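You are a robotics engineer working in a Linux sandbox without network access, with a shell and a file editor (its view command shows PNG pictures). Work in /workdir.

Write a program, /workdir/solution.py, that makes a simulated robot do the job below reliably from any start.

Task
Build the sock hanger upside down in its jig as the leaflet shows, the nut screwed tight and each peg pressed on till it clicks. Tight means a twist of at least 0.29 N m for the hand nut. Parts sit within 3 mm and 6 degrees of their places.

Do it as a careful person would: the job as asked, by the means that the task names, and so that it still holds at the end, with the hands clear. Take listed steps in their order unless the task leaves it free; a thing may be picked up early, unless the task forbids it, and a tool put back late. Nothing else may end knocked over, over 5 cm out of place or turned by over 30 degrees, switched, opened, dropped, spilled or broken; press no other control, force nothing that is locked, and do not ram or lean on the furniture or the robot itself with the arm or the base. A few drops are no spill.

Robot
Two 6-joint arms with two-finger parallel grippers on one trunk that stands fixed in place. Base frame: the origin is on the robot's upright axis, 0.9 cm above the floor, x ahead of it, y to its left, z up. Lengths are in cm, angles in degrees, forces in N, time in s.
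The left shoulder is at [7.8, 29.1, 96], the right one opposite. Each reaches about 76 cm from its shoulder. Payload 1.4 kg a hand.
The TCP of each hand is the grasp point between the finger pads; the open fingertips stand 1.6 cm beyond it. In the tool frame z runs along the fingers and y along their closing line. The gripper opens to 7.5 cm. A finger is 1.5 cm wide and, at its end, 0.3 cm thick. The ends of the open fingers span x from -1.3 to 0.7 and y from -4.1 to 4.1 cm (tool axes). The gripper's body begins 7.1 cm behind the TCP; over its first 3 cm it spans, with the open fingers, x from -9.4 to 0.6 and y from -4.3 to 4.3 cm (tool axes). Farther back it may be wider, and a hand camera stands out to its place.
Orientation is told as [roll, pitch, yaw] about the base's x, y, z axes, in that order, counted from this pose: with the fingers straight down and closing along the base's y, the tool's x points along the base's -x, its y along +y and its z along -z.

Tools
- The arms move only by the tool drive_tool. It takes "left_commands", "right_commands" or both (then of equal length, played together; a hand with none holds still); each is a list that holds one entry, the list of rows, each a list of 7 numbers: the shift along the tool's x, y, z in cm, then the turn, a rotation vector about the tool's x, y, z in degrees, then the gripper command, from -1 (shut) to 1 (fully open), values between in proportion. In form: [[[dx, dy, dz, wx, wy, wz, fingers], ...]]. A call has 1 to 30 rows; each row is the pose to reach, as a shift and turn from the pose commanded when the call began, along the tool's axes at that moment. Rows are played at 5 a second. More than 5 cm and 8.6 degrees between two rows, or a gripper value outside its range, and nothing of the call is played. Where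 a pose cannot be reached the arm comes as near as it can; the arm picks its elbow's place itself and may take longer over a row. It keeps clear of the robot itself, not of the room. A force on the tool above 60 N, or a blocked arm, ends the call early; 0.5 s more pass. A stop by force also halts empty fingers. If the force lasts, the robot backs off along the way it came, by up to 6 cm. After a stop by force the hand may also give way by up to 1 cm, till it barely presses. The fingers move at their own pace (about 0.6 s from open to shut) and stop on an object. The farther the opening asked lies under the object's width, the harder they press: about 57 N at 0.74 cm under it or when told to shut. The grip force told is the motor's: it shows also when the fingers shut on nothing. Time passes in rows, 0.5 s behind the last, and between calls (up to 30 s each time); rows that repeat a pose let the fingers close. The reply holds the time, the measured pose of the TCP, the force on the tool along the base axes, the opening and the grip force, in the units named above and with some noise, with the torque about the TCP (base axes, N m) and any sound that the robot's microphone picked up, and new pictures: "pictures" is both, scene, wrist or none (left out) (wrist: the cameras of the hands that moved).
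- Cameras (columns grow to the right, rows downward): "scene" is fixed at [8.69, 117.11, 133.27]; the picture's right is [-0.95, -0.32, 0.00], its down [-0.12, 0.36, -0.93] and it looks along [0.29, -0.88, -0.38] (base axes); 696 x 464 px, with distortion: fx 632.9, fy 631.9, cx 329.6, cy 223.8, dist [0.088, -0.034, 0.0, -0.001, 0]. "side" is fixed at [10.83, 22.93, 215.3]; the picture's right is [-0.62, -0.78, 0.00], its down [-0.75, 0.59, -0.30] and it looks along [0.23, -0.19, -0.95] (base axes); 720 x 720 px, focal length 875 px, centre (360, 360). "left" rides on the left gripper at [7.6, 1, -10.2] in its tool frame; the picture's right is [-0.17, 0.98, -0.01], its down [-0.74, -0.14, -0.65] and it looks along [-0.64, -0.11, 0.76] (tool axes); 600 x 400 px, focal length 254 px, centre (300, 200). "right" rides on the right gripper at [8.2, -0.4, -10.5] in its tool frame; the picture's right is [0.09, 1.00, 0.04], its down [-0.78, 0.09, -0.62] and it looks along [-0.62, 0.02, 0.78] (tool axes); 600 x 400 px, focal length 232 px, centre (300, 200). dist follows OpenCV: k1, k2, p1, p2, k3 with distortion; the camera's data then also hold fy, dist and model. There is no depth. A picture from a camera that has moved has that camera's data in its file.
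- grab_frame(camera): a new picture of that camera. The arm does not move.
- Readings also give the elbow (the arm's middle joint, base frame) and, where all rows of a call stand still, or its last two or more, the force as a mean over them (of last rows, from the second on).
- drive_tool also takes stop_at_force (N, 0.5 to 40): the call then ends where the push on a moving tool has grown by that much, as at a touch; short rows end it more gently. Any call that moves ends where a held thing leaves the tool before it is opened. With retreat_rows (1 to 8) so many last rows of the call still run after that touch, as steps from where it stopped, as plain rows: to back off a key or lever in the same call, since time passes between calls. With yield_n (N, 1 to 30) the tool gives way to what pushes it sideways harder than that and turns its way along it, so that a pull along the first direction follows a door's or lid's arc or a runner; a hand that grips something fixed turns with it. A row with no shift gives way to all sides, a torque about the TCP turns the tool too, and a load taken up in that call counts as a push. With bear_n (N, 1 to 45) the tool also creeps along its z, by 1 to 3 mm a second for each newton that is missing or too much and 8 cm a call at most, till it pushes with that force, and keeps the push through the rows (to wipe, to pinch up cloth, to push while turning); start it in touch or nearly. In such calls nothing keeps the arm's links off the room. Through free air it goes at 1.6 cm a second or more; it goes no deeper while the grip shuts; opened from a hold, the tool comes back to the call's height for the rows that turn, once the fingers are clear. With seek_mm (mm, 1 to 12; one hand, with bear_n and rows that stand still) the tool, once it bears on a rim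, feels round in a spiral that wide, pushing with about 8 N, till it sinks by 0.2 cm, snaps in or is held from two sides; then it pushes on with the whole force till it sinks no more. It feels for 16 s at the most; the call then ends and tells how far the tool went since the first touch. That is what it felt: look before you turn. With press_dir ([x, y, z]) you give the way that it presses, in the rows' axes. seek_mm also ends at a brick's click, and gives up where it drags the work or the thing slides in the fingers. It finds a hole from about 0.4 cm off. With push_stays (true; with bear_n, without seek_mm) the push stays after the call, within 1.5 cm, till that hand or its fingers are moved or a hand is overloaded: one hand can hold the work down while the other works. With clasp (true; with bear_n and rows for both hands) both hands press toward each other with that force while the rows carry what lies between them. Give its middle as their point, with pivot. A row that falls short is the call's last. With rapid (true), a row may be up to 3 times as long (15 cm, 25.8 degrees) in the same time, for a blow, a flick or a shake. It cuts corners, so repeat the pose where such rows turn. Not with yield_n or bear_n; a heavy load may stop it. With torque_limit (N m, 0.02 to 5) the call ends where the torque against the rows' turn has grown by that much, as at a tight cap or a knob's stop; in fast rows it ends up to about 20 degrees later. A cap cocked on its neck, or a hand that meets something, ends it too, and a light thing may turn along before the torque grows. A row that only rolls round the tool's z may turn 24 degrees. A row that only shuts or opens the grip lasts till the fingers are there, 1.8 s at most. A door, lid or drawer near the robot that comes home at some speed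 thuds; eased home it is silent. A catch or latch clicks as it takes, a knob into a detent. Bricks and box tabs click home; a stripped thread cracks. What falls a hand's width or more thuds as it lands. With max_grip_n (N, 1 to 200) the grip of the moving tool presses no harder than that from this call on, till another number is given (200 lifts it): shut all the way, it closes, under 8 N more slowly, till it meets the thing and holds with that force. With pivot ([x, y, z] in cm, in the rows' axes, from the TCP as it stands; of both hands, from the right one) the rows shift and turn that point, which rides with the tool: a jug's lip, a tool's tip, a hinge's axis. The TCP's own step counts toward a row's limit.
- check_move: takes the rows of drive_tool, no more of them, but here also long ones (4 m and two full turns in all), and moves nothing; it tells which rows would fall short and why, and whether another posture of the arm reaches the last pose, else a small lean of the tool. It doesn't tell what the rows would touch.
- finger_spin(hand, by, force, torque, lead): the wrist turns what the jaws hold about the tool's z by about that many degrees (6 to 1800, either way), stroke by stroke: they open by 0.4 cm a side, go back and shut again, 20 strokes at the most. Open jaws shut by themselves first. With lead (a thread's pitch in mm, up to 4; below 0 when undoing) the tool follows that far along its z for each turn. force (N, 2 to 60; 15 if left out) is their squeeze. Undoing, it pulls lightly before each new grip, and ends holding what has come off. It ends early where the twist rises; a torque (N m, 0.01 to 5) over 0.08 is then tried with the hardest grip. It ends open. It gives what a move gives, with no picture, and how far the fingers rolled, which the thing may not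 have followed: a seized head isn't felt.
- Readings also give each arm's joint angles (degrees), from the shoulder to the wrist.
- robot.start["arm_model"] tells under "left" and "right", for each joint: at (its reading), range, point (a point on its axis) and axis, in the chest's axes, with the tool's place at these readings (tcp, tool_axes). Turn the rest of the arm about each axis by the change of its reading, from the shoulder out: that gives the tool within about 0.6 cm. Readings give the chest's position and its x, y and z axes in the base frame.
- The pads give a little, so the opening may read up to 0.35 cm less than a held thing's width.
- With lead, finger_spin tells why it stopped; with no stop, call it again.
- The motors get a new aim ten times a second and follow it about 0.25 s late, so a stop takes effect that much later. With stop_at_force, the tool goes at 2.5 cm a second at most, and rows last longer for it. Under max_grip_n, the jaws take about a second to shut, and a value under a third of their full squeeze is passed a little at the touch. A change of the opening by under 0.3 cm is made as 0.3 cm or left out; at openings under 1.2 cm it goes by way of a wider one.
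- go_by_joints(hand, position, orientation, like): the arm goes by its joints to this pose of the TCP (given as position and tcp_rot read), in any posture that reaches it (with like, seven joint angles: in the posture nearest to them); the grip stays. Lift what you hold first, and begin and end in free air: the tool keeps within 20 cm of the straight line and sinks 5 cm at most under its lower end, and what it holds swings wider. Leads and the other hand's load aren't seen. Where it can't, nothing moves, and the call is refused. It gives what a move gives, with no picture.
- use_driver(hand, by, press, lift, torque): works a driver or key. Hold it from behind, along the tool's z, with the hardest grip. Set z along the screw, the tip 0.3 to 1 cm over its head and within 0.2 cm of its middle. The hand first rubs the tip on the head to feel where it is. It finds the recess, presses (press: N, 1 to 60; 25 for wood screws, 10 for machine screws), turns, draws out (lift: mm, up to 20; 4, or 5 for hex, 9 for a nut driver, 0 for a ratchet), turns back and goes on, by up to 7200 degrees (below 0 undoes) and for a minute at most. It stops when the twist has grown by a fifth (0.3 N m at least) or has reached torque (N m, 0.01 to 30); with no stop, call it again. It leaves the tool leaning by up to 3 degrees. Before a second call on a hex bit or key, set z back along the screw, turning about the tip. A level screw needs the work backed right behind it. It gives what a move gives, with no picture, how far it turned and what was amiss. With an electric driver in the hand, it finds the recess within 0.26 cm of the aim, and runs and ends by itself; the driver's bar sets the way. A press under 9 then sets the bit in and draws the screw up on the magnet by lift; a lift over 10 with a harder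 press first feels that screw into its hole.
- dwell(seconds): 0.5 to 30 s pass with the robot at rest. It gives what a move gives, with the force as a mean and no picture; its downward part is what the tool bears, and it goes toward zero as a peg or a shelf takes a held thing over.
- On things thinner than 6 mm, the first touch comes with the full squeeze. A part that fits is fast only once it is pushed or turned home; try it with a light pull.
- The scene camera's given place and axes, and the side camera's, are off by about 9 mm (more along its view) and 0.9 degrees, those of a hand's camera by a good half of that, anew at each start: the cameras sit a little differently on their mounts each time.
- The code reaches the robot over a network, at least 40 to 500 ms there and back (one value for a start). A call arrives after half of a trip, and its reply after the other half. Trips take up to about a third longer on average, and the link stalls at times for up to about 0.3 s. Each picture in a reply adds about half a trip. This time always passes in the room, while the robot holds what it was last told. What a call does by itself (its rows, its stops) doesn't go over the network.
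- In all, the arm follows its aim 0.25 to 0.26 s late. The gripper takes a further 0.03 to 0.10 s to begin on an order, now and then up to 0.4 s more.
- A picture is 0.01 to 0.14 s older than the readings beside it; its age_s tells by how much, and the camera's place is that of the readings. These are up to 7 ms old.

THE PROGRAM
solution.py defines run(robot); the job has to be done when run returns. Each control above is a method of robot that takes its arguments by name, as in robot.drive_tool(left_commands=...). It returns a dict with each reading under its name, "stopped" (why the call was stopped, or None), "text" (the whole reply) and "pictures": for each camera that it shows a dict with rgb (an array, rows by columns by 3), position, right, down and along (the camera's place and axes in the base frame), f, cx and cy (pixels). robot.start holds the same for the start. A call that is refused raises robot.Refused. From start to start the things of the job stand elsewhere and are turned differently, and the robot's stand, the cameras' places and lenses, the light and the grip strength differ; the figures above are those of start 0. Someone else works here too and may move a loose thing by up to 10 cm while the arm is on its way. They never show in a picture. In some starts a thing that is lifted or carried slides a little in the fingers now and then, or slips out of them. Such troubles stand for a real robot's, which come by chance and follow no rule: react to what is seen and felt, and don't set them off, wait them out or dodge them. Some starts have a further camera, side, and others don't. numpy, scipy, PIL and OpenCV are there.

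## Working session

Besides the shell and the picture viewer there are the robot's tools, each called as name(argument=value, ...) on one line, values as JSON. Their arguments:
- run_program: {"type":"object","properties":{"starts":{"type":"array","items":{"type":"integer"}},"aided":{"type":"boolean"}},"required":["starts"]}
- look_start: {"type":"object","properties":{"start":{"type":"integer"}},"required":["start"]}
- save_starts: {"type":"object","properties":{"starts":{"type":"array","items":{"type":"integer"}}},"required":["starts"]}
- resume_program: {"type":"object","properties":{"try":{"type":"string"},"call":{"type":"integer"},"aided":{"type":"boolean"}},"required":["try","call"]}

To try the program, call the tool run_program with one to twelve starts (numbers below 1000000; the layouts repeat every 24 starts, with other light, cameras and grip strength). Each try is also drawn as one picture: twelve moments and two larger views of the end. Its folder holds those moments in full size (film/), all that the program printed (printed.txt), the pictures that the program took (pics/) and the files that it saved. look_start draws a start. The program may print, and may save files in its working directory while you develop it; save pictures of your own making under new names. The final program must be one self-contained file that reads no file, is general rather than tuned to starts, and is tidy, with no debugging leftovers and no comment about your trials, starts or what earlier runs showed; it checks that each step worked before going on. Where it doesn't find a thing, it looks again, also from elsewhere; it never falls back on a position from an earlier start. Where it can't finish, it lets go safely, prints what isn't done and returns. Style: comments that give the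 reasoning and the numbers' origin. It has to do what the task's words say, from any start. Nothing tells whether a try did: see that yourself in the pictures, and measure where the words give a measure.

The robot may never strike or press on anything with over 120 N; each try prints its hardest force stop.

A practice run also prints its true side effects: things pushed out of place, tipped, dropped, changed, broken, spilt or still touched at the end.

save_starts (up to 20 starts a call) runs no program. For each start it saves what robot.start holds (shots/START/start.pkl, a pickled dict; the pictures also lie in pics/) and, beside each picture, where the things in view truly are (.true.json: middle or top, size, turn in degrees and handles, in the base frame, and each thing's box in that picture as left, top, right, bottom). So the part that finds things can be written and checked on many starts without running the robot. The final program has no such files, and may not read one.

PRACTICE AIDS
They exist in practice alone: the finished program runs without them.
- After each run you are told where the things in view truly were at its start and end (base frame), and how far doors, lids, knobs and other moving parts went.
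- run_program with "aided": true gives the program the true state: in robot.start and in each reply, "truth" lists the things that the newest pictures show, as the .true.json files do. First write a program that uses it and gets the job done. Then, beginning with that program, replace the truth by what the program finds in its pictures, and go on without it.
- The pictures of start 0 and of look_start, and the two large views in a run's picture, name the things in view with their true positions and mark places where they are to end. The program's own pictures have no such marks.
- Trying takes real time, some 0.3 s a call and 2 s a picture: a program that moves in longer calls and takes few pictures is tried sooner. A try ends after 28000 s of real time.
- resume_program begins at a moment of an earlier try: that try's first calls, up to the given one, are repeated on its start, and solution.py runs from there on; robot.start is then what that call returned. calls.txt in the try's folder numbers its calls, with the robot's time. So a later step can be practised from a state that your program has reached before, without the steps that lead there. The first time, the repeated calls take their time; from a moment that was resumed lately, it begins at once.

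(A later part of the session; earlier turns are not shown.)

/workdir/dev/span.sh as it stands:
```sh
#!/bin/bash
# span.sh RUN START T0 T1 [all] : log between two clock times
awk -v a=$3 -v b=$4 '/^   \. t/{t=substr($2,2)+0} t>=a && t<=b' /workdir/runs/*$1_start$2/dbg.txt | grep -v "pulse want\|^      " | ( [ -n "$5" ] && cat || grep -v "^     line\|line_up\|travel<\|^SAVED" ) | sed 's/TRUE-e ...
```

```bash
cd /workdir; dev/span.sh 042 18 1646 1900 | grep -E "^ (hover|land|sink|pressed|unpressed|pull|CONFIRM|lifted)|PICK|SETBACK|PRESS" | cut -c1-130; dev/span.sh 042 18 1900 2046 | sed -E "s/lag \[[^]]*\] //" | grep -v "^ \. .*\(pulse\|click\)" | cut -c1-130
```

```text
 CONFIRM 0.93/0.91 0.69/0.71 shift 0.09 T [0.09 0.83 0.13] tilt 1/0 foot [81.8, 87.0]
PICK peg blue right (2.85, -0.47, 180, 44) (0, 0) [55.29 -50.63 73.81] cost 2.1 seat
 lifted gap 1.0 T [1.07 0.84 0.25] tilt 93/87 foot [76.7, 78.5]
 hover [0.09 -0.3 1.39] T [0.54 0.35 0.39] tilt 8/1 foot [83.3, 88.7]
 land [0.03 0.15 0.69] want [0. 0. 0.87] T [0.43 0.39 0.4 ] tilt 5/2 foot [82.7, 88.0]
 sink [0.04 0.21 0.63] T [0.4 0.38 0.49] tilt 4/3 foot [82.7, 87.9]
 unpressed [-0.01 0.16 0.72] T [0.46 0.42 0.41] tilt 4/4 foot [82.7, 87.9]
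 pull [-0.31 1.13 0.95] T [0.5 0.35 0.38] tilt 4/4 foot [82.8, 88.1] BASE TRUE-est [0.51 0.59 0.13] tilt 0/0 yaw -125.0/-126 foot 
 hover [0.22 -0.07 1.57] T [0.53 0.4 0.34] tilt 8/1 foot [83.4, 88.8]
 land [-0.02 -0.09 0.75] want [0. -0.02 0.82] T [0.44 0.43 0.36] tilt 7/0 foot [82.7, 88.0]
 sink [-0. -0.01 0.66] T [0.41 0.43 0.46] tilt 6/1 foot [82.7, 88.0]
 unpressed [-0.09 0.02 0.7 ] T [0.48 0.41 0.43] tilt 6/2 foot [82.7, 88.0]
 pull [-0.27 1.09 1.37] T [0.54 0.41 0.36] tilt 6/2 foot [83.2, 88.6] BASE TRUE-est [0.42 0.51 0.14] tilt 0/0 yaw -125.0/-126 foot
 hover [0.14 -0.05 1.49] T [0.52 0.38 0.42] tilt 8/1 foot [83.4, 88.7]
 land [0.08 -0.05 0.7 ] want [0.03 -0. 0.82] T [0.53 0.38 0.42] tilt 7/1 foot [82.7, 88.0]
 sink [0.1 0.03 0.61] T [0.49 0.36 0.52] tilt 6/1 foot [82.7, 88.0]
 unpressed [0.05 0.02 0.68] T [0.47 0.37 0.46] tilt 5/2 foot [82.7, 88.0]
 pull [0.03 1.17 1.87] T [0.47 0.4 0.37] tilt 6/2 foot [83.8, 89.1] BASE TRUE-est [0.45 0.59 0.15] tilt 0/0 yaw -126.0/-127 foot [
 hover [-0.28 -0.04 1.42] T [0.56 0.36 0.41] tilt 7/0 foot [83.3, 88.6]
 land [-0.05 0.04 0.68] want [-0.07 0.02 0.82] T [0.51 0.38 0.46] tilt 6/1 foot [82.6, 88.0]
 sink [-0.02 0.11 0.58] T [0.47 0.36 0.58] tilt 5/2 foot [82.6, 88.0]
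 unpressed [-0.09 0.05 0.68] T [0.56 0.42 0.48] tilt 5/2 foot [82.6, 88.0]
 pull [-0.27 1.1 1.32] T [0.58 0.36 0.44] tilt 6/3 foot [83.2, 88.6] BASE TRUE-est [0.48 0.56 0.16] tilt 0/1 yaw -126.0/-127 foot 
 hover [-0.19 0.06 1.43] T [0.55 0.41 0.41] tilt 8/0 foot [83.3, 88.7]
 land [0.22 -0.17 0.71] want [0.13 0.02 0.82] T [0.5 0.37 0.54] tilt 8/1 foot [82.7, 88.1]
 sink [0.23 -0.13 0.64] T [0.5 0.38 0.53] tilt 7/1 foot [82.7, 88.0]
 unpressed [0.2 -0.15 0.65] T [0.52 0.38 0.63] tilt 7/1 foot [82.7, 88.0]
 pull [-0.05 1.07 1.34] T [0.5 0.35 0.53] tilt 7/2 foot [83.3, 88.6] BASE TRUE-est [0.51 0.62 0.17] tilt 0/1 yaw -126.0/-127 foot 
 hover [0.03 -0.29 1.2 ] T [0.61 0.44 0.47] tilt 8/1 foot [83.2, 88.5]
 land [0.05 0.1 0.67] want [0.1 0.05 0.82] T [0.54 0.45 0.5 ] tilt 5/2 foot [82.7, 88.0]
 sink [0.07 0.14 0.58] T [0.51 0.36 0.6 ] tilt 4/3 foot [82.7, 88.0]
 unpressed [0.04 0.1 0.63] T [0.56 0.4 0.56] tilt 4/3 foot [82.7, 88.0]
 pull [-0.17 1.07 1.16] T [0.62 0.4 0.52] tilt 4/3 foot [83.1, 88.4] BASE TRUE-est [0.46 0.59 0.18] tilt 0/1 yaw -127.0/-128 foot 
 pull [-0.62 2.28 2.45] T [0.48 0.4 0.53] tilt 5/3 foot [84.4, 89.8] BASE TRUE-est [0.45 0.6 0.17] tilt 0/1 yaw -127.0/-128 foot [
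SETBACK the peg did not find its pin
PICK peg blue left (3.7, -0.42, 0, 0) (0, 0) [40.61 18.46 74.14] cost 4.3 seat
 . t1918.6 l move<settle [40.65 15.3 76.74] F [-7.5, 3.6, 1.8] gap 2.85 
 . t1920.6 l move<pick [40.63 15.31 75.04] F [-0.2, -0.8, 3.8] gap 2.85 
 at grasp err [-0.01 -0.05 -0.04] T [-0.07 0.48 0.03] tilt 93/93 foot [73.1, 74.9]
 . t1922.0 l grip<shut<pick [40.66 15.28 75.02] F [-3.4, 1.8, 3.8] gap 1.0 
 . t1923.4 l move<pick [41.03 15.04 78.8 ] F [-0.9, 0.0, -4.0] gap 1.0 
 lifted gap 1.0 T [0.03 0.54 0.27] tilt 92/91 foot [76.9, 78.7]
 . t1933.5 l move<landings [41.47 -16.18 86.34] F [1.2, -0.4, 3.6] gap 1.0 
 hover [0.04 0.11 1.32] T [0.23 0.59 -0.04] tilt 2/0 foot [83.0, 88.2]
 . t1937.6 l land<landings<plug [41.59 -16.15 85.98] F [-2.4, 4.2, 5.3] gap 1.0 
 . t1938.8 l land<landings<plug [41.58 -16.15 85.96] F [-2.2, 4.8, 6.7] gap 1.0 
 . t1941.6 l sink<push<landings [41.62 -16.21 85.91] F [-3.7, 6.4, 6.0] gap 1.0 
 land [0.08 -0.04 1.14] want [0. 0. 0.87] T [0.11 0.63 -0.14] tilt 3/2 foot [82.6, 87.9]
 . t1945.1 l sink<push<plug [41.68 -16.21 85.72] F [-3.7, 5.7, 10.9] gap 1.0 
 . t1946.8 l relax<clings<plug [41.75 -16.22 86.14] F [-1.5, 2.2, -0.1] gap 1.0 
 . t1947.8 l jog<lift<clings [41.77 -16.2 86.21] F [1.2, -1.7, -6.6] gap 1.0 
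 . t1948.8 l jog<clings<plug [42.23 -15.9 86.12] F [-1.8, -0.9, -1.2] gap 1.0 
 pull [0.44 0.18 1.18] T [0.12 0.64 -0.16] tilt 5/4 foot [82.6, 88.0] BASE TRUE-est [0.41 0.45 0.06] tilt 0/1 yaw -125.0/-126 foot
 . t1950.7 l move<plug [41.84 -16.19 86.13] F [4.2, -5.8, -7.9] gap 1.0 
 press 9 [-0.1, -0.7, 8.7] [0.03 0.11 -0.31] False
 press 10 [-1.1, 0.6, 9.5] [0.03 0.14 -0.44] False
 press 11 [-0.6, 1.5, 11.2] [-0.03 0.12 -0.5 ] False
 press 13 [0.1, 0.3, 11.4] [-0.01 0.14 -0.53] False
 press 14 [-0.7, 1.3, 14.1] [0. 0.15 -0.56] False
 press 16 [-0.8, 1.4, 14.6] [-0.02 0.2 -0.63] False
 press 18 [-0.5, 2.4, 17.2] [-0.12 0.32 -0.85] False
 press 20 [-1.1, 3.6, 18.9] [-0.1 0.3 -0.92] False
 . t1961.0 l relax<let_go<mount [41.93 -16.07 85.95] F [-1.3, 1.5, 1.3] gap 1.0 
 . t1962.5 l grip<let_go<mount [41.91 -16.06 85.85] F [-1.2, 1.3, 0.1] gap 2.29 
 . t1964.1 l move<let_go [42.05 -16.18 89.8 ] F [3.1, -8.3, -6.3] gap 2.29 
 CONFIRM 0.40/0.97 0.69/0.80 shift 0.54 T [0.39 1. 0.42] tilt 3/0 foot [82.6, 87.9]
 CONFIRM 0.12/0.98 0.24/0.76 shift 0.51 T [0.47 0.95 0.45] tilt 3/0 foot [82.6, 87.9]
PRESS right (0, 1.5, 0, 12) 131 -93
 . t1985.0 r move<settle [42.49 -16.59 86. ] F [-0.2, 0.4, 3.1] gap 4.18 
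 at grasp err [-0.03 -0.01 0.23] T [0.45 0.4 0.1 ] tilt 3/3 foot [82.6, 87.9]
 . t1986.4 r grip<shut<press_home [42.63 -16.6 85.92] F [2.2, 1.4, 4.7] gap 1.63 
 press 9 [-0.9, 1.0, 7.4] [-0.05 0.03 -0.06] False
 press 10 [-0.7, -0.2, 7.8] [-0.05 0.04 -0.09] False
 press 11 [0.6, 2.3, 10.8] [-0.08 0.05 -0.11] False
 press 13 [2.8, 1.3, 12.1] [-0.07 0.06 -0.14] False
 press 14 [0.7, 1.1, 12.6] [-0.08 0.06 -0.18] False
 press 16 [0.3, 0.9, 15.2] [-0.1 0.08 -0.22] False
 press 18 [2.5, 2.0, 17.6] [-0.11 0.08 -0.26] False
 press 20 [2.4, 0.8, 20.0] [-0.16 0.07 -0.3 ] False
 press 22 [1.9, 1.6, 21.2] [-0.29 0.04 -0.44] False
 press 25 [1.2, 1.7, 22.7] [-0.36 0.02 -0.54] False
 press 28 [1.3, 2.1, 25.3] [-0.41 0.02 -0.59] False
 press 32 [1.0, 1.2, 26.1] [-0.54 -0.01 -0.93] False
 press 35 [0.4, 0.6, 30.3] [-0.62 -0.03 -1.06] False
 press 40 [1.0, 2.2, 34.0] [-0.63 -0. -1.17] False
 press 45 [0.6, 2.1, 37.5] [-0.68 0.01 -1.23] False
 press 50 [3.1, 2.5, 43.0] [-0.74 0.02 -1.35] False
 . t2004.4 r relax<press_home<fill [42.55 -16.51 85.71] F [-3.2, -1.3, 5.7] gap 1.63 
 . t2005.8 r grip<press_home<fill [42.55 -16.52 85.7 ] F [-1.8, -0.3, 3.4] gap 4.14 
 . t2007.7 r move<press_home [42.62 -16.62 91.31] F [-1.3, 0.2, -4.9] gap 4.14 
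 CONFIRM 0.89/0.88 0.66/0.69 shift 0.31 T [0.47 0.45 0.09] tilt 4/4 foot [82.6, 87.9]
PRESS right (0, 1.5, 0, 12) 131 -93
 . t2019.7 r move<settle [42.39 -16.57 85.96] F [0.1, -0.8, 4.4] gap 4.11 
 at grasp err [-0.02 0.05 0.06] T [0.56 0.44 -0.03] tilt 4/4 foot [82.6, 87.9]
 . t2021.1 r grip<shut<press_home [42.51 -16.55 85.9 ] F [2.5, 1.3, 5.2] gap 1.63 
 press 9 [-1.5, -0.6, 7.5] [-0.04 0.01 -0.09] False
 press 10 [2.2, 2.7, 9.5] [-0.04 0.01 -0.1 ] False
 press 11 [-2.1, -0.7, 10.5] [-0.06 0.02 -0.14] False
 press 13 [-0.4, 0.6, 11.0] [-0.07 0.01 -0.19] False
 press 14 [-1.3, -0.1, 12.3] [-0.09 0. -0.23] False
 press 16 [2.9, 1.3, 14.9] [-0.11 0.03 -0.24] False
 press 18 [3.0, 2.1, 18.0] [-0.11 0.03 -0.28] False
 press 20 [0.0, 0.3, 17.9] [-0.14 0.06 -0.33] False
 press 22 [0.7, 1.3, 20.6] [-0.17 0.04 -0.36] False
 press 25 [0.7, 1.1, 22.5] [-0.36 -0.01 -0.56] False
 press 28 [1.9, 0.1, 25.2] [-0.38 0. -0.6 ] False
 press 32 [2.9, 2.0, 27.1] [-0.51 -0.03 -0.95] False
 press 35 [5.2, 2.6, 31.9] [-0.58 -0.06 -1.08] False
 press 40 [0.7, 1.2, 35.3] [-0.64 -0.05 -1.17] False
 press 45 [3.7, 2.9, 38.8] [-0.69 -0.04 -1.28] False
 press 50 [1.7, 2.2, 43.5] [-0.72 -0.01 -1.39] False
 . t2039.1 r relax<press_home<fill [42.38 -16.52 85.65] F [-1.6, -0.4, 6.3] gap 1.63 
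 . t2040.5 r grip<press_home<fill [42.37 -16.52 85.65] F [0.9, 0.3, 3.6] gap 4.11 
 . t2042.3 r move<press_home [42.32 -16.64 91.34] F [-1.1, 0.4, -5.1] gap 4.11 
 CONFIRM 0.96/0.94 0.63/0.66 shift 0.12 T [0.49 0.45 0. ] tilt 5/4 foot [82.6, 87.9]
PRESS right (0, 1.5, 0, 12) 131 -93
```

```bash
cd /workdir && wc -l src/*.py && cat src/68_fasten.py
```

```text
   144 src/10_geom.py
   105 src/20_shape.py
    61 src/25_kit.py
   270 src/30_vision.py
   180 src/35_estimator.py
   316 src/40_hand.py
   145 src/50_cell.py
   372 src/55_find.py
   245 src/60_plan.py
   149 src/62_rake.py
   283 src/65_handling.py
   155 src/68_fasten.py
   229 src/70_job.py
   100 src/90_dbg.py
  2754 total

# ---------------------------------------------------------------------------
# Fastening: the nut's thread and the pegs' snaps
# ---------------------------------------------------------------------------

class Fastener(Handler):
    # In N cm: what the task asks, and what is aimed at, since the reading scatters. Once the nut is down, a step
    # of 14 degrees adds 10 to 30, and the thread bears over 140.
    ASKED, TIGHT = 29, 62
    tight_fit = True  # of the pegs, till one has snapped home under a light push

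    def grips_on(self, seat, low, high, width):
        """The ways to grip a round part on its seat: a hand, a grasp, and its longest clockwise run of yaws."""
        grips, middle = [], seat.pose(self.scale)[:3, 3]
        for hand, tilt in itertools.product(self.hands, (0, 12, 24, 34, 42)):
            grasp, runs = Grasp(0, low, high, 0, tilt, width, 0), [[]]
            for yaw in range(180, -180, -7):
                tool = pose(middle, turn(Z * yaw)) @ grasp.tool
                links = hand.model.links_for(np.array([tool, nudged(tool, Z * 4.5)]))
                if joint_room(links).min() > 4 and self.cost_at(hand, links[0], width + SPARE, self.obstacles(hand, seat.part)) < 3:
                    runs[-1].append(yaw)
                else:
                    runs.append([])
            if any(runs):
                grips.append((hand, grasp, max(runs, key=len)))
        if not grips:
            raise Setback(f"no hand reaches the {seat.part.kind}")
        return grips

    def watch(self, hand, seat):
        """See how far down a part on its seat has come; tells whether it showed."""
        self.estimator.loosen(seat.part, doubt((0.02, 0.02, 0.15), 0.2))
        self.rattle(3)
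        return self.look(hand, [self.jig, self.hub, seat.base, seat.part])[-1]

    def tighten(self, seat):
        """Screw the nut down stroke by stroke. The tool has to lean to reach it, so it swings about the screw."""
        nut = seat.part
        hand, grasp, yaws = max(self.grips_on(seat, 0.4, 1.3, 2 * NUT_RADIUS), key=lambda grip: len(grip[2]) - 8 * grip[1].cost)
        opening = grasp.width * self.scale + 1.5 * SPARE
        dbg("TIGHTEN", hand.side, grasp.label, yaws[0], yaws[-1])  #DBG

        def path(angles, rise):
            return [hand.model.links_for(pose(nut.position + Z * rise, turn(Z * yaw)) @ grasp.tool) for yaw in angles]

        self.travel(hand, path(yaws, 3.5)[0], opening, picture=True)
        # The wrist feels this share of the twist, on top of what it reads at each step while the nut runs freely.
        share, idle, strains = math.cos(grasp.tilt * RAD), np.full(len(yaws[2::2]), 15.0), []
        for _ in range(11 * 360 // (7 * len(yaws))):  # the thread is about eight turns long
            self.watch(hand, seat)
            dbg("  stroke", self.miss(nut, seat), truth_of(nut, self.scale))  #DBG
            tool = pose(nut.position, turn(Z * yaws[0])) @ grasp.tool
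            hand.settle(tool, within=0.16)
            self.shut(hand, nut, grasp, tool)
            felt = hand.wring(path(yaws[2::2], -0.1), idle + share * self.TIGHT)
            hand.grip(opening)
            strains += [twist for twist in (felt - idle) / share if twist > self.ASKED]
            idle = np.fmin(idle, felt + 3)
            # Slippery pads slide round the nut before the aim is reached: a dozen steps above what is asked will do.
            if len(strains) > 12 or max(strains, default=0) > self.TIGHT:
                hand.move(nudged(hand.model.pose, Z * 3.5), picture=True)
                self.watch(hand, seat)
                dbg("  TIGHT", self.miss(nut, seat), truth_of(nut, self.scale), np.round(strains))  #DBG
                return self.miss(nut, seat)[2] < 0.4
            hand.follow(path(yaws[2 * np.isfinite(felt).sum()::-1], 0.2), picture=True)
        return False

    def click(self, hand, peg, leans=(0,)):
        """Press a peg that stands on its stud, harder each time, till it snaps home; tells whether it did."""
        joints, start, foot = hand.model.joints, hand.model.pose, peg.position
        # Push fits take up to 38 N, and about four fifths of the commanded force get past the joints' friction.
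        pushes = [(force, hand.strongest_push(foot, force, leans)) for force in np.geomspace(9, 50, 16)]
        with contextlib.suppress(Setback):
            for force, offset in pushes:
                if hand.heard_snap:
                    self.tight_fit = force > 24
                if offset is None or hand.heard_snap or hand.strayed or norm((hand.model.pose - start)[:3, 3]) > 3.5:
                    break
                hand.play([joints + offset])
                hand.strayed = force > 14 and hand.reply[hand.side + "_force"][2] < force / 2  # the robot has dropped the command
                dbg("  press %.0f" % force, hand.reply[hand.side + "_force"], (hand.model.pose - start)[:3, 3], hand.heard_snap)  #DBG
        return hand.heard_snap

    def clings(self, leg):
        """Whether the held peg stays on its stud when it is lifted a little and drawn aside, with about 4 N.

        The hub's seat is 8 mm deep, so the hanger can't come along; the soft arm gives way instead.
        """
        hand, peg = leg.hand, leg.part
        hand.relax()
        hand.lift(peg.position, 0.65)
        step = np.eye(6)[0] * 1.6 / norm((peg.position - MOUNT[hand.side])[:2]) / RAD
        hand.jog(min(step, -step, key=lambda step: self.cost_at(hand, hand.model.links + step, hand.gap, self.obstacles(hand))))
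        miss = self.sight(leg)
        dbg("  pull", miss, truth_of(peg, self.scale), "BASE", truth_of(leg.seat.base, self.scale))  #DBG
        return norm(miss[:2]) < 0.7 and miss[2] < 2

    def plug(self, leg):
        """Get the held peg onto its stud and press it; tells whether it has clicked.

        The socket grips the stud at once, the harder the deeper. A loose fit shows that it has found the stud
        by giving way to 8 N, a tight one only to the full push, or by not lifting off.
        """
        hand, peg, landed = leg.hand, leg.part, None
        hand.heard_snap = False

        def sunk(miss, height):
            return norm(miss[:2]) < 0.5 and -0.25 < miss[2] < height

        try:
            for level, top in self.landings(leg, 0.14):
                landed = hand.model.pose
                promising = level + 0.1 if self.tight_fit else max(top, level) - 0.15
                if hand.heard_snap or level > -0.25 and sunk(self.push(leg, 8, 2.5), promising):
                    dbg("  sink", self.miss(peg, leg.seat), truth_of(peg, self.scale))  #DBG
                    if self.click(hand, peg):
                        return True
                    hand.relax()
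                    if sunk(self.sight(leg), max(top - 0.4, level - 0.25)):
                        dbg("  pressed", self.miss(peg, leg.seat), truth_of(peg, self.scale))  #DBG
                        return False
                    dbg("  unpressed", self.miss(peg, leg.seat), truth_of(peg, self.scale))  #DBG
                if hand.heard_snap or self.clings(leg):
                    break
        except Setback:
            if landed is None or not (hand.heard_snap or self.clings(leg)):  # or else the hanger would be carried off
                raise
        if not hand.heard_snap:
            hand.move(landed, free=False)
        return self.click(hand, peg)

    def press_home(self, seat):
        """A level tool presses with only 20 N; for more, grip the peg anew from above, with the fingertips on its socket."""
        peg = seat.part
        hand, grasp, yaws = min(self.grips_on(seat, 1.5, 4.2, 2 * PEG_RADIUS), key=lambda grip: grip[1].cost + 1 / len(grip[2]))
        yaw, opening = yaws[len(yaws) // 2], grasp.width * self.scale + 2 * SPARE
        dbg("PRESS", hand.side, grasp.label, yaws[0], yaws[-1])  #DBG

        def tool(rise):  # a loose peg may lean on its stud
            return pose(peg.position, turn(swing(Z, peg.pose[:3, 2])) @ turn(Z * yaw)) @ pose(Z * rise) @ grasp.tool

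        self.travel(hand, hand.model.links_for(tool(5.5)), opening, picture=True)
        self.watch(hand, seat)
        hand.settle(tool(4.5), within=0.3)
        hand.settle(tool(0), within=0.16)
        self.shut(hand, peg, grasp, tool(0))
        if angle_between(peg.pose[:3, 2], Z) > 4:
            peg.frame = pose(peg.position, turn(swing(peg.pose[:3, 2], Z)) @ peg.pose[:3, :3])
            hand.move(tool(0))
        hand.heard_snap = False
        self.click(hand, peg, range(0, 25, 3))
        hand.relax()
        hand.grip(opening)
        hand.move(nudged(hand.model.pose, Z * 5.5), picture=True)
        return self.watch(hand, seat) and norm(self.miss(peg, seat)) < 0.15 or hand.heard_snap
```

```bash
cd /workdir && cat src/70_job.py
```

```text
# ---------------------------------------------------------------------------
# The job, in the leaflet's order: the arms on the hub's pins, the disc, the
# nut, yellow pegs on the inner studs, blue ones on the outer, red on the nut
# ---------------------------------------------------------------------------

class Job(Fastener):
    RISKY = 11  # what a grip costs whose fingers come down 40 degrees askew, or brush another part

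    def __init__(self, robot):
        super().__init__(robot)
        self.planner, self.seats, self.troubles = Raker(self), {}, (Setback, robot.Refused)
        self.ready, self.strokes_left = set(), 50

    def seats_for(self, material, built):
        """The leaflet's places for the parts of a colour, on what has been built so far."""
        if material == "teal":
            places = [(self.hub, pose(axes=turn(Z * 90 * k)) @ pose(X * (PIN_RADIUS - ARM_HOLE))) for k in range(4)]
        elif material == "orange":
            places = [(self.hub, pose(Z * ARM_HEIGHT))]
        elif material == "dark":
            places = [(built["orange"][0].part, pose(Z * DISC_HEIGHT))]
        elif material == "red":
            places = [(built["dark"][0].part, pose(Z * NUT_HEIGHT))]
        else:
            places = [(arm.part, pose((ARM_STUDS[material], 0, ARM_HEIGHT))) for arm in built["teal"]]
        return [Seat(*place) for place in places]

    def confirm(self, hand, seat):
        """Check that a part shows on its seat, from other sides too if need be. If not, it is loose again, or lost."""
        part, picture = seat.part, hand.picture()
        for attempt in range(4):
            if attempt:
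                hand, picture = self.inspect(self.middle(part))
            for thing in (self.jig, seat.base):
                self.track(hand, picture, thing)
            there, free = (self.fit(hand, picture, part, doubt(slack, 8 * slack)) for slack in (0, 0.4))
            shift = norm(apply(free.pose, self.hole(part)) - apply(there.start, self.hole(part)))
            moved = free.support > 0.7 and free.merit > there.merit + 0.12
            askew = moved and shift > (0.7 if part.kind == "peg" else 0.4)
            dbg("  CONFIRM", "%.2f/%.2f %.2f/%.2f shift %.2f" % (there.support, free.support, there.merit, free.merit, shift), truth_of(part, self.scale))  #DBG
            if askew and attempt:
                break
            if moved and not askew:
                part.frame = free.pose
                self.estimator.put(part, doubt(0.2, 3), seat.base)
            if not askew and self.track(hand, picture, part) or part.kind == "peg" and seat.fast:
                return
        seat.part, seat.fast, part.mounted = None, False, False
        if askew:
            part.frame = free.pose
            self.estimator.put(part, doubt(0.2, 3), seat.base)
        else:
            self.lose(part)
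        raise Setback(f"the {part.kind} did not stay on its seat")

    def mount(self, leg):
        hand, part, seat = leg.hand, leg.part, leg.seat
        if part.kind == "peg":
            seat.fast = self.plug(leg)
        else:
            self.thread(leg)
        if part.kind in ("arm", "disc"):
            self.lower(leg)
            seat.fast = True
        self.let_go(hand, seat)
        self.confirm(hand, seat)

    def carry(self, leg):
        style = leg.hand, leg.grasp.yaw, leg.grasp.tilt
        toll = self.planner.mistrust[style] + 3
        self.planner.mistrust[style] += toll  # it stays only if the leg fails
        self.pick(leg)
        if leg.seat:
            self.mount(leg)
            self.planner.mistrust.clear()
        else:
            if leg.end is not None:
                self.lay_down(leg.hand, leg.end)
            self.planner.mistrust[style] -= toll

    def rake(self, part, seats):
        """Slide a part along till it is easy to grip; tells whether there was a way to."""
        raked = False
        while part and self.strokes_left and (stroke := self.planner.stroke_for(part)):
            raked = True
            self.strokes_left -= 1
            if stroke.fetch:
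                self.planner.mistrust[stroke.hand] += 0.5  # if it gets nowhere, the other hand is to try
                self.carry(stroke.fetch)
            elif (part := self.stroke(part, stroke)) and (leg := self.planner.plan(part, seats, True)) and leg.risk < self.RISKY - 3:
                break
        for hand in self.hands:
            if hand.held:
                self.lay_down(hand, self.planner.spot_for(hand))
        return raked

    def make_ready(self):
        """Clear the jig, and fetch what is out of reach or would be once the hanger stands; tells whether all is ready."""
        built, ghosts = {}, []
        for material, (kind, count) in KIT.items():
            self.gather(material, count)
            seats = built[material] = self.seats_for(material, built)
            for seat in seats:
                seat.part = Thing(kind, SHAPES[kind], material, seat.pose(self.scale))
                seat.part.mounted = True
                ghosts.append(seat.part)
            for part in self.loose(material):
                if part not in self.ready and self.fetch(part, seats, ghosts):
                    return False
                self.ready.add(part)
        return True

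    def fetch(self, part, seats, ghosts):
        """Take a part a step toward the open table if it lies in the jig, or badly; tells whether it did."""
        later, in_jig = self.planner.plan(part, seats, True, ghosts), self.heights(self.middle(part)[None], ("jig",))[0]
        hemmed_in = in_jig or not later or later.risk > 5 and norm(part.position - self.jig.position) < 22
        now = hemmed_in and self.planner.plan(part, seats, True, direct=False)
        if hemmed_in: dbg("CLEAR?", part.material, part.position, later and round(later.risk, 1), now and round(now.risk, 1))  #DBG
        leg = now if now and (in_jig or not later or later.risk > now.risk + 3) else later
        if (not leg or leg.risk > self.RISKY) and self.rake(part, seats):
            return True
        if leg is not later:
            self.carry(leg)
        return leg is not later

    def advance(self, material, seats):
        """Take a loose part of a colour one step toward one of these seats."""
        self.gather(material, len(seats), 1)
        parts = self.loose(material)
        # Far seats first: the hand has to reach over the near ones.
        for seat in sorted(seats, key=lambda seat: -norm(seat.pose(self.scale)[:2, 3])):
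            for relays, limit in ((False, 9), (True, math.inf)):
                legs = [self.planner.plan(part, [seat], relays) for part in parts]
                legs = [leg for leg in legs if leg and leg.cost < limit]
                if legs:
                    leg = min(legs, key=lambda leg: leg.cost)
                    if leg.risk < self.RISKY + 3 or not self.rake(leg.part, seats):
                        self.carry(leg)
                    return
        if not any(self.rake(part, seats) for part in parts):
            raise Setback(f"no {material} {KIT[material][0]} is in sight and in reach")

    def find_hanger(self):
        """Make sure, from several sides if need be, that the hanger still sits in its jig."""
        for _ in range(5):
            hand, _ = self.inspect(self.hub.position + Z * 2)
            self.rattle(5)
            self.hanger_seen = any(self.look(hand, [self.jig] + self.hanger)[1:])
            if self.hanger_seen:
                return
        raise Mishap("the hanger has left its jig")

    def fill(self, material):
        """Take the next step with the parts of a colour; tells whether they are all fast on their seats."""
        if not self.hanger_seen and len(self.hanger) > 1:  # the bare white hub may be lost in glare
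            self.find_hanger()
        seats = self.seats.setdefault(material, self.seats_for(material, self.seats))
        for seat in seats:
            if seat.part and not seat.fast:
                if seat.tried:
                    self.confirm(self.inspect(seat.part.position)[0], seat)
                seat.tried = True
                seat.fast = self.tighten(seat) if seat.part.kind == "nut" else self.press_home(seat)
                break
        else:
            if not all(seat.part for seat in seats):
                self.advance(material, [seat for seat in seats if seat.part is None])
        checkpoint(self, material + str(sum(bool(seat.part) + bool(seat.fast) for seat in seats) / 2))  #DBG
        return all(seat.fast for seat in seats)

    def recover(self):
        """Lift the hands out of trouble, and lay down what they still hold."""
        for hand in self.hands:
            if not hand.parked:
                hand.relax()
                if not hand.held and hand.opening < hand.gap + 0.1:
                    hand.grip(hand.gap + SPARE)
                hand.move(nudged(hand.model.pose, Z * np.clip(self.table + 20 - hand.model.pose[2, 3], 0, 3.5)))
            if hand.held and hand.gap < 0.2:
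                self.lose(hand.held)
                hand.held = None
            elif hand.held:
                self.lay_down(hand, self.planner.spot_for(hand))

    def persist(self, step, *arguments):
        """Repeat a step till it tells that it is done; after a setback, get clear first."""
        setback = None
        for _ in range(40):
            try:
                if setback:
                    self.recover()
                setback = None
                if step(*arguments):
                    return
            except self.troubles as trouble:
                setback = trouble
                dbg("SETBACK", setback); DBG["setbacks"] += 1; assert DBG["setbacks"] < DBG["most"]  #DBG
        raise setback or Setback("it makes no headway")

    def build(self):
        for step in (self.survey, self.take_stock, self.make_ready):
            self.persist(step)
        for material in KIT:
            self.persist(self.fill, material)

    def withdraw(self):
        """Put down what is still held, and park both hands clear of the work."""
        self.recover()
        for hand in self.hands:
            if not hand.parked:
                self.travel(hand, hand.park)
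        return True

    def undone(self):
        counts = {material: count - sum(seat.fast for seat in self.seats.get(material, ())) for material, (_, count) in KIT.items()}
        return ", ".join(f"{count} {material} {KIT[material][0]}(s)" for material, count in counts.items() if count)


def run(robot):
    job = Job(robot)
    try:
        job.build()
        print("The sock hanger is built: the nut is tight and every peg is home.")
    except (Mishap, *job.troubles) as trouble:
        print(f"Stopped, as {trouble}. Not fixed in place: {job.undone()}.")
    with contextlib.suppress(*job.troubles):
        job.persist(job.withdraw)
    flush_pic()  #DBG
```

```bash
cd /workdir && cat src/65_handling.py
```

```text
# ---------------------------------------------------------------------------
# Handling: picking a part up, laying it down, and getting it onto its pin
# ---------------------------------------------------------------------------

# How far the pin, screw or stud that a part goes onto stands above the part's seat.
PIN_TOPS = {"arm": PIN_HEIGHT, "disc": SCREW_HEIGHT - ARM_HEIGHT, "nut": SCREW_HEIGHT - ARM_HEIGHT - DISC_HEIGHT,
            "peg": STUD_HEIGHT}


class Handler(Finder):
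    hanger_seen = True

    @property
    def hanger(self):
        return [thing for thing in self.things if thing.mounted]

    def hole(self, part):
        """The mouth of a part's hole, in its own frame."""
        return X * ARM_HOLE * self.scale * (part.kind == "arm")

    def pick(self, leg):
        hand, part, grasp = leg.hand, leg.part, leg.grasp
        dbg("PICK", part.kind, part.material, hand.side, grasp.label, leg.skew, part.position, "cost %.1f" % leg.cost, "seat" if leg.seat else "relay")  #DBG

        approach, span, _ = grasp.askew(part.kind, *leg.skew)

        def tool(rise):
            return nudged(bearing(part) @ approach, Z * rise)

        planned = tool(0)
        self.travel(hand, hand.model.links_for(tool(3.5)), span * self.scale + SPARE, picture=True)
        picture = hand.picture()
        self.track(hand, picture, hand.fingers, 30)
        self.scan(hand, picture)
        moved = inverse(planned) @ tool(0)
        if part not in self.things or norm(moved[:3, 3]) > 1.2 or norm(turn_of(moved[:3, :3])) > 15:
            raise Setback(f"the {part.kind} is not where it was")
        for _ in range(3):
            hand.settle(tool(1.5), within=0.35)
            self.estimator.loosen(part, doubt((0.1, 0.1, 0.02), 1))
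            self.look(hand, [part])
            if norm((hand.model.pose - tool(0))[:2, 3]) < 0.35:
                break
        else:
            raise Setback(f"the hand does not get over the {part.kind}")
        try:
            if leg.skew[1] or hand.model.links[2] < -42 and part.kind != "arm":
                self.scoop(hand, part, grasp, tool(0))
            else:
                hand.move(tool(0))
                hand.settle(tool(0), within=0.12)
                self.shut(hand, part, grasp, tool(0))
        except Setback:
            self.lose(part)  # it wasn't there, or it has been pushed: it has to be found anew
            raise
        self.take(hand, part, grasp)
        hand.move(nudged(hand.model.pose, Z * 3.5), picture=True)
        self.check_hold(hand)
        dbg("  lifted gap", hand.gap, truth_of(part, self.scale))  #DBG

    def scoop(self, hand, part, grasp, tool):
        """Shut the fingers with their tips bearing lightly on the floor: for a leaning grip, or a stretched, unsteady arm."""
        hand.follow([hand.model.links_for(tool), hand.model.links_for(nudged(tool, -Z * 0.6)) + hand.push_offset(tool[:3, 3], -Z * 2)])
        dbg("    scoop err", hand.model.pose[:3, 3] - tool[:3, 3])  #DBG
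        for opening in np.arange(hand.gap - 1, grasp.width, -1.2):
            hand.grip(opening)
        dbg("    scoop err", hand.model.pose[:3, 3] - tool[:3, 3])  #DBG
        self.shut(hand, part, grasp, hand.model.pose)

    def shut(self, hand, part, grasp, tool):
        """Shut the fingers on a part, if they have got to their pose, and check that it is between them."""
        dbg("    at grasp err", hand.model.pose[:3, 3] - tool[:3, 3], truth_of(part, self.scale))  #DBG
        if norm((hand.model.pose - tool)[:3, 3]) > 0.55:
            raise Setback(f"the fingers do not get around the {part.kind}")
        hand.grip(0)
        if not max(0.2, grasp.width * self.scale - 0.75) < hand.gap < grasp.width * self.scale + 0.3:
            dbg("  gap", hand.gap)  #DBG
            hand.grip(max(hand.gap, grasp.width * self.scale) + SPARE)
            raise Setback(f"the fingers have missed the {part.kind}")

    def take(self, hand, part, grasp):
        """From now on the part rides with the hand, squared up and centred between its fingers."""
        pinch = grasp.pinch[:3, 3]
        frame = inverse(hand.model.pose) @ part.pose @ pose(pinch)
        frame = nudged(frame, -Y * frame[1, 3], swing(frame[:3, :3] @ (frame[1, :3] * grasp.square), Y))
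        part.frame, part.holder, part.mounted, hand.held = frame @ pose(-pinch), hand.model, False, part
        self.estimator.put(part, doubt((0.15, 0.07, 0.15), (2, 4, 2)))

    def check_hold(self, hand):
        """Find the held part in the fingers anew: it may have slid, or slipped out."""
        part, picture = hand.held, hand.picture()
        if hand.gap < 0.2:
            raise Setback(f"the {part.kind} is not in the fingers")
        if part.kind == "peg" and hand.gap < 3:  # the pads have rolled it till its sides or its jaws' backs lie flat on them
            along = part.frame[:3, 2]
            side = unit(np.cross(Y, along))
            frames = [pose(part.frame[:3, 3], np.array([x, np.cross(along, x), along]).T) for x in (side, np.cross(along, side))]
            merits = []
            for part.frame in frames:
                merits.append(self.fit(hand, picture, part).merit)
            part.frame = frames[np.argmax(merits)]
        slides = [((slide, 0.02, slide), (0.5, 2 + 10 * slide, 0.5)) for slide in (0.05, 0.3, 0.8)]
        fits = [self.fit(hand, picture, part, doubt(*slide, hand.model.pose[:3, :3])) for slide in slides]
        best = np.argmax([fit.merit - 0.05 * rank for rank, fit in enumerate(fits)])
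        self.estimator.loosen(part, doubt(*slides[best]))
        # Glare may take half of its edges, and the hub may hide nearly all of it.
        if not self.track(hand, picture, part, support=0.45) and fits[0].outline > 70:
            raise Setback(f"the {part.kind} sits oddly in the fingers")

    def let_go(self, hand, seat=None):
        """Take the push off, open the fingers and rise clear; the part stays where it is, or settles on its seat."""
        part = hand.held
        hand.relax()
        part.frame, part.holder, hand.held = part.pose, None, None
        self.estimator.put(part, doubt(0.2, 3))
        if seat:
            goal = seat.pose(self.scale)
            axes = goal[:3, :3] if part.kind == "arm" else turn(swing(part.pose[:3, 2], Z)) @ part.pose[:3, :3]
            # A nut that is not yet screwed on, or a peg that has not clicked, stands about 6 mm high.
            part.frame, part.mounted, seat.part = pose(goal[:3, 3] + Z * 0.6 * (not seat.fast), axes), True, part
            slack = doubt((0.05, 0.05, 0.05 if seat.fast else 0.3), (0.5, 0.5, 5 if part.kind == "peg" else 1))
            self.estimator.put(part, slack, seat.base)
        hand.grip(hand.gap + SPARE)
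        hand.move(nudged(hand.model.pose, Z * 3.5), picture=True)

    def lay_down(self, hand, tool):
        """Put the held part down with the tool at this pose, after a look that the spot is still free."""
        part = hand.held
        self.travel(hand, hand.model.links_for(nudged(tool, Z * 3.5)), picture=True)
        self.scan(hand, hand.picture())
        cloud = apply(tool @ part.frame, CLOUDS[part.kind] * self.scale)
        if self.heights(cloud, PARTS).any():
            raise Setback("something lies on the spot")
        tool = nudged(tool, Z * (self.table - cloud[:, 2].min()))
        hand.move(tool)
        hand.settle(tool, within=0.15, tries=1)
        self.let_go(hand)
        middle = self.middle(part)
        part.frame, slack = self.resting(part.kind, middle, heading(part.pose[:3, 2 if part.kind == "peg" else 0]), part)
        self.estimator.put(part, slack, self.jig)
        part.trust = 0.5
        if part not in self.scan(hand, hand.picture()):  # it may cling to a pad; opening wide shakes it off
            dbg("  UNSEEN after laying", truth_of(part, self.scale))  #DBG
            clear = (gap for gap in (hand.OPEN, 6, 4.5) if self.cost_at(hand, hand.model.links, gap, self.obstacles(hand)) < CLASH)
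            hand.grip(max(next(clear, 0), hand.gap), picture=True)
            self.scan(hand, hand.picture())
        dbg("  laid", part in self.things, truth_of(part, self.scale))  #DBG

    def stroke(self, part, stroke):
        """Slide a part along, with the tip bearing lightly on the floor, and find it anew; gives it, or None."""
        (_, hand, tool, shift, _), before, count = stroke, self.middle(part), len(self.loose(part.material))
        self.planner.mistrust[hand, heading(shift) // 45] += 1  # it stays only if the part doesn't move
        self.travel(hand, hand.model.links_for(nudged(tool, Z * 3.5)), 0, picture=True)
        if hand.held:
            frame = hand.held.frame
            self.check_hold(hand)
            if norm(hand.held.frame[:3, 0] - frame[:3, 0]) > 0.05:
                raise Setback("the stick has slid in the fingers")
        self.scan(hand, hand.picture())
        if part not in self.things or norm(self.middle(part) - before) > 1.2:
            raise Setback(f"the {part.kind} is not where it was")
        tool = nudged(tool, self.middle(part) - before)
        hand.settle(nudged(tool, Z * 1.8), within=0.25)
        press = hand.push_offset(before, -Z * 2)
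        path = [hand.model.links_for(nudged(tool, shift * share)) for share in np.linspace(0, 1, int(2 * norm(shift)))]
        hand.follow(path[:1] + [links + press for links in path], free=False)
        hand.move(nudged(tool, shift - unit(shift) * 0.4 + Z * 3.5), picture=True)
        dbg("  RAKED", shift, truth_of(part, self.scale), "yaw before %.0f" % heading(part.pose[:3, 2 * (part.kind == "peg")]), hand.model.links.round())  #DBG
        part.frame = nudged(part.frame, shift / 2)
        self.lose(part)
        others = self.loose(part.material)
        self.scan(hand, hand.picture())
        self.gather(part.material, count)
        part = next((new for new in self.loose(part.material) if new not in others), None)
        self.planner.mistrust[hand, heading(shift) // 45] -= bool(part and norm(self.middle(part) - before) > 1)
        return part

    def over_seat(self, leg, rise):
        """The tool's pose that holds the part upright, this high over its seat."""
        goal = leg.seat.pose(self.scale)
        if leg.part.kind != "arm":  # a round part goes on at the heading that was planned for the tool
            axes = (leg.end @ leg.part.frame)[:3, :3]
            goal = pose(goal[:3, 3], turn(swing(axes[:, 2], goal[:3, 2])) @ axes)
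        return nudged(goal, Z * rise) @ inverse(leg.part.frame)

    def miss(self, part, seat):
        return apply(part.pose, self.hole(part)) - apply(seat.pose(self.scale), self.hole(part))

    def rattle(self, amount):
        """The hanger sits loosely in its jig, so it may have shifted as a whole."""
        self.estimator.loosen_together(self.hanger, self.hub.position, amount**2 * doubt((0.02, 0.02, 0.01), (0.05, 0.05, 0.3)))

    def sight(self, leg):
        """How far the held part's hole is from its seat, by one picture of both."""
        hand, part, base = leg.hand, leg.part, leg.seat.base
        self.estimator.loosen(part, doubt((0.03, 0.02, 0.03), (0.3, 0.7, 0.3)))
        self.estimator.loosen(base, doubt((0.01, 0.01, 0.005), (0.03, 0.03, 0.1)))
        self.rattle(1)
        picture = hand.picture()
        if not self.track(hand, picture, part, 1):
            self.check_hold(hand)
        self.hanger_seen = any([self.track(hand, picture, thing, 1 if thing is base else 5, 0.45 if thing is self.hub else 0.6)
                                for thing in self.hanger])
        return self.miss(part, leg.seat)

    def landings(self, leg, catch):
        """Set the held part down on its pin, again and again; the hole finds the pin from as far off as catch.

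        After each landing near the pin, this gives the part's height over its seat, and the height of the pin's top.
        Resting there, the part's height is known, so one picture tells the miss in both level directions. Each
        landing that fails rules out a spot, so the aim moves on.
        """
        hand, part = leg.hand, leg.part
        top = PIN_TOPS[part.kind] * self.scale
        self.travel(hand, hand.model.links_for(self.over_seat(leg, top + 2.2)), picture=True)
        self.check_hold(hand)
        self.look(hand, [self.jig])
        self.rattle(2)
        self.sight(leg)
        spots = level_grid((0, 0), 0.6, 0.025).reshape(-1, 3)[:, :2]
        untried, aim, slide, levels, bias = np.ones(len(spots)), np.zeros(2), np.zeros(2), [], np.zeros(3)
        for _ in range(6):
            for _ in range(3):
                hand.move(nudged(self.over_seat(leg, top + 0.6), bias), picture=True)
                miss = self.sight(leg)
                dbg("  hover", miss, truth_of(part, self.scale))  #DBG
                if norm((miss - bias)[:2]) < 0.4 and miss[2] < top + 1.2:
                    break
            for _ in range(6):
                hole = apply(part.frame, self.hole(part))
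                target = apply(leg.seat.pose(self.scale), self.hole(part)) + bias + (*(aim - slide), top)
                hand.line_up(hole, target, catch / 2)
                hand.land(hole, target)
                miss = self.push(leg, 2, 2)
                dbg("  land", miss, "want", bias + (*aim, top), truth_of(part, self.scale))  #DBG
                if norm(miss[:2]) < 0.5:
                    yield miss[2], top + bias[2]
                if norm(miss[:2]) > 0.7 or not -0.4 < miss[2] - top < 0.8:
                    break
                ray = unit(target - hand.model.camera[:3, 3])
                spread = 0.2**2 * np.outer(ray, ray) + np.diag([0.05, 0.05, 0.08])**2  # a picture tells little of range
                gain = spread[2] / spread[2, 2]
                levels.append(miss[2] - top)
                landed = (miss - gain * levels[-1])[:2]
                slide = np.clip(slide + 0.4 * (landed - aim), -0.2, 0.2)
                bias, spread = gain * max(np.median(levels[-4:]), -0.05), (spread - np.outer(gain, spread[2]))[:2, :2]
                untried *= 1 - 0.8 * ramp(norm(spots - landed), 1.4 * catch, 0.6 * catch)
                chance = untried * np.exp(-np.sqrt((spots @ np.linalg.inv(spread) * spots).sum(1)))
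                aim = spots[ndimage.gaussian_filter(chance.reshape(49, 49), 26 * catch).argmax()]
                if angle_between(part.pose[:3, 2], Z) > 3.5 or norm((self.miss(part, leg.seat) - miss)[:2]) > 0.6:
                    break
            short = top + 1 - self.miss(part, leg.seat)[2]
            if short > 0:
                hand.move(nudged(hand.model.pose, Z * short))
        raise Setback(f"the {part.kind} did not find its pin")

    def push(self, leg, force, shaking, depth=0.4, rub=0):
        """Push the held part down lightly; gives its miss after that."""
        leg.hand.sink(apply(leg.part.frame, self.hole(leg.part)), force, depth, shaking, rub)
        return self.sight(leg)

    def thread(self, leg):
        """Get the held part's hole over its pin, which leaves about a millimetre of room: it is on once it has sunk by 2 mm."""
        for level, top in self.landings(leg, 0.065):
            miss = self.push(leg, 3, 2.5) if 0.06 < top - level < 0.3 else self.miss(leg.part, leg.seat)
            if miss[2] != level: dbg("  sink", miss, truth_of(leg.part, self.scale))  #DBG
            if max(top, level) - miss[2] > 0.22 and norm(miss[:2]) < 0.5:
                return

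    def lower(self, leg):
        """Slide an arm or the disc down its pin. An arm that rests on the hub's ribs is rubbed across till it drops between them."""
        height = self.miss(leg.part, leg.seat)[2]
        for rub in (2.5, 3.5, 4.5, 5):
            if height < 0.35:
                return
            height = self.push(leg, 1.5, 2, min(height, 0.8), rub * (leg.part.kind == "arm"))[2]
            dbg("  lower", self.miss(leg.part, leg.seat), truth_of(leg.part, self.scale))  #DBG
        if height > 0.9:
            raise Setback(f"the {leg.part.kind} does not go down")
```

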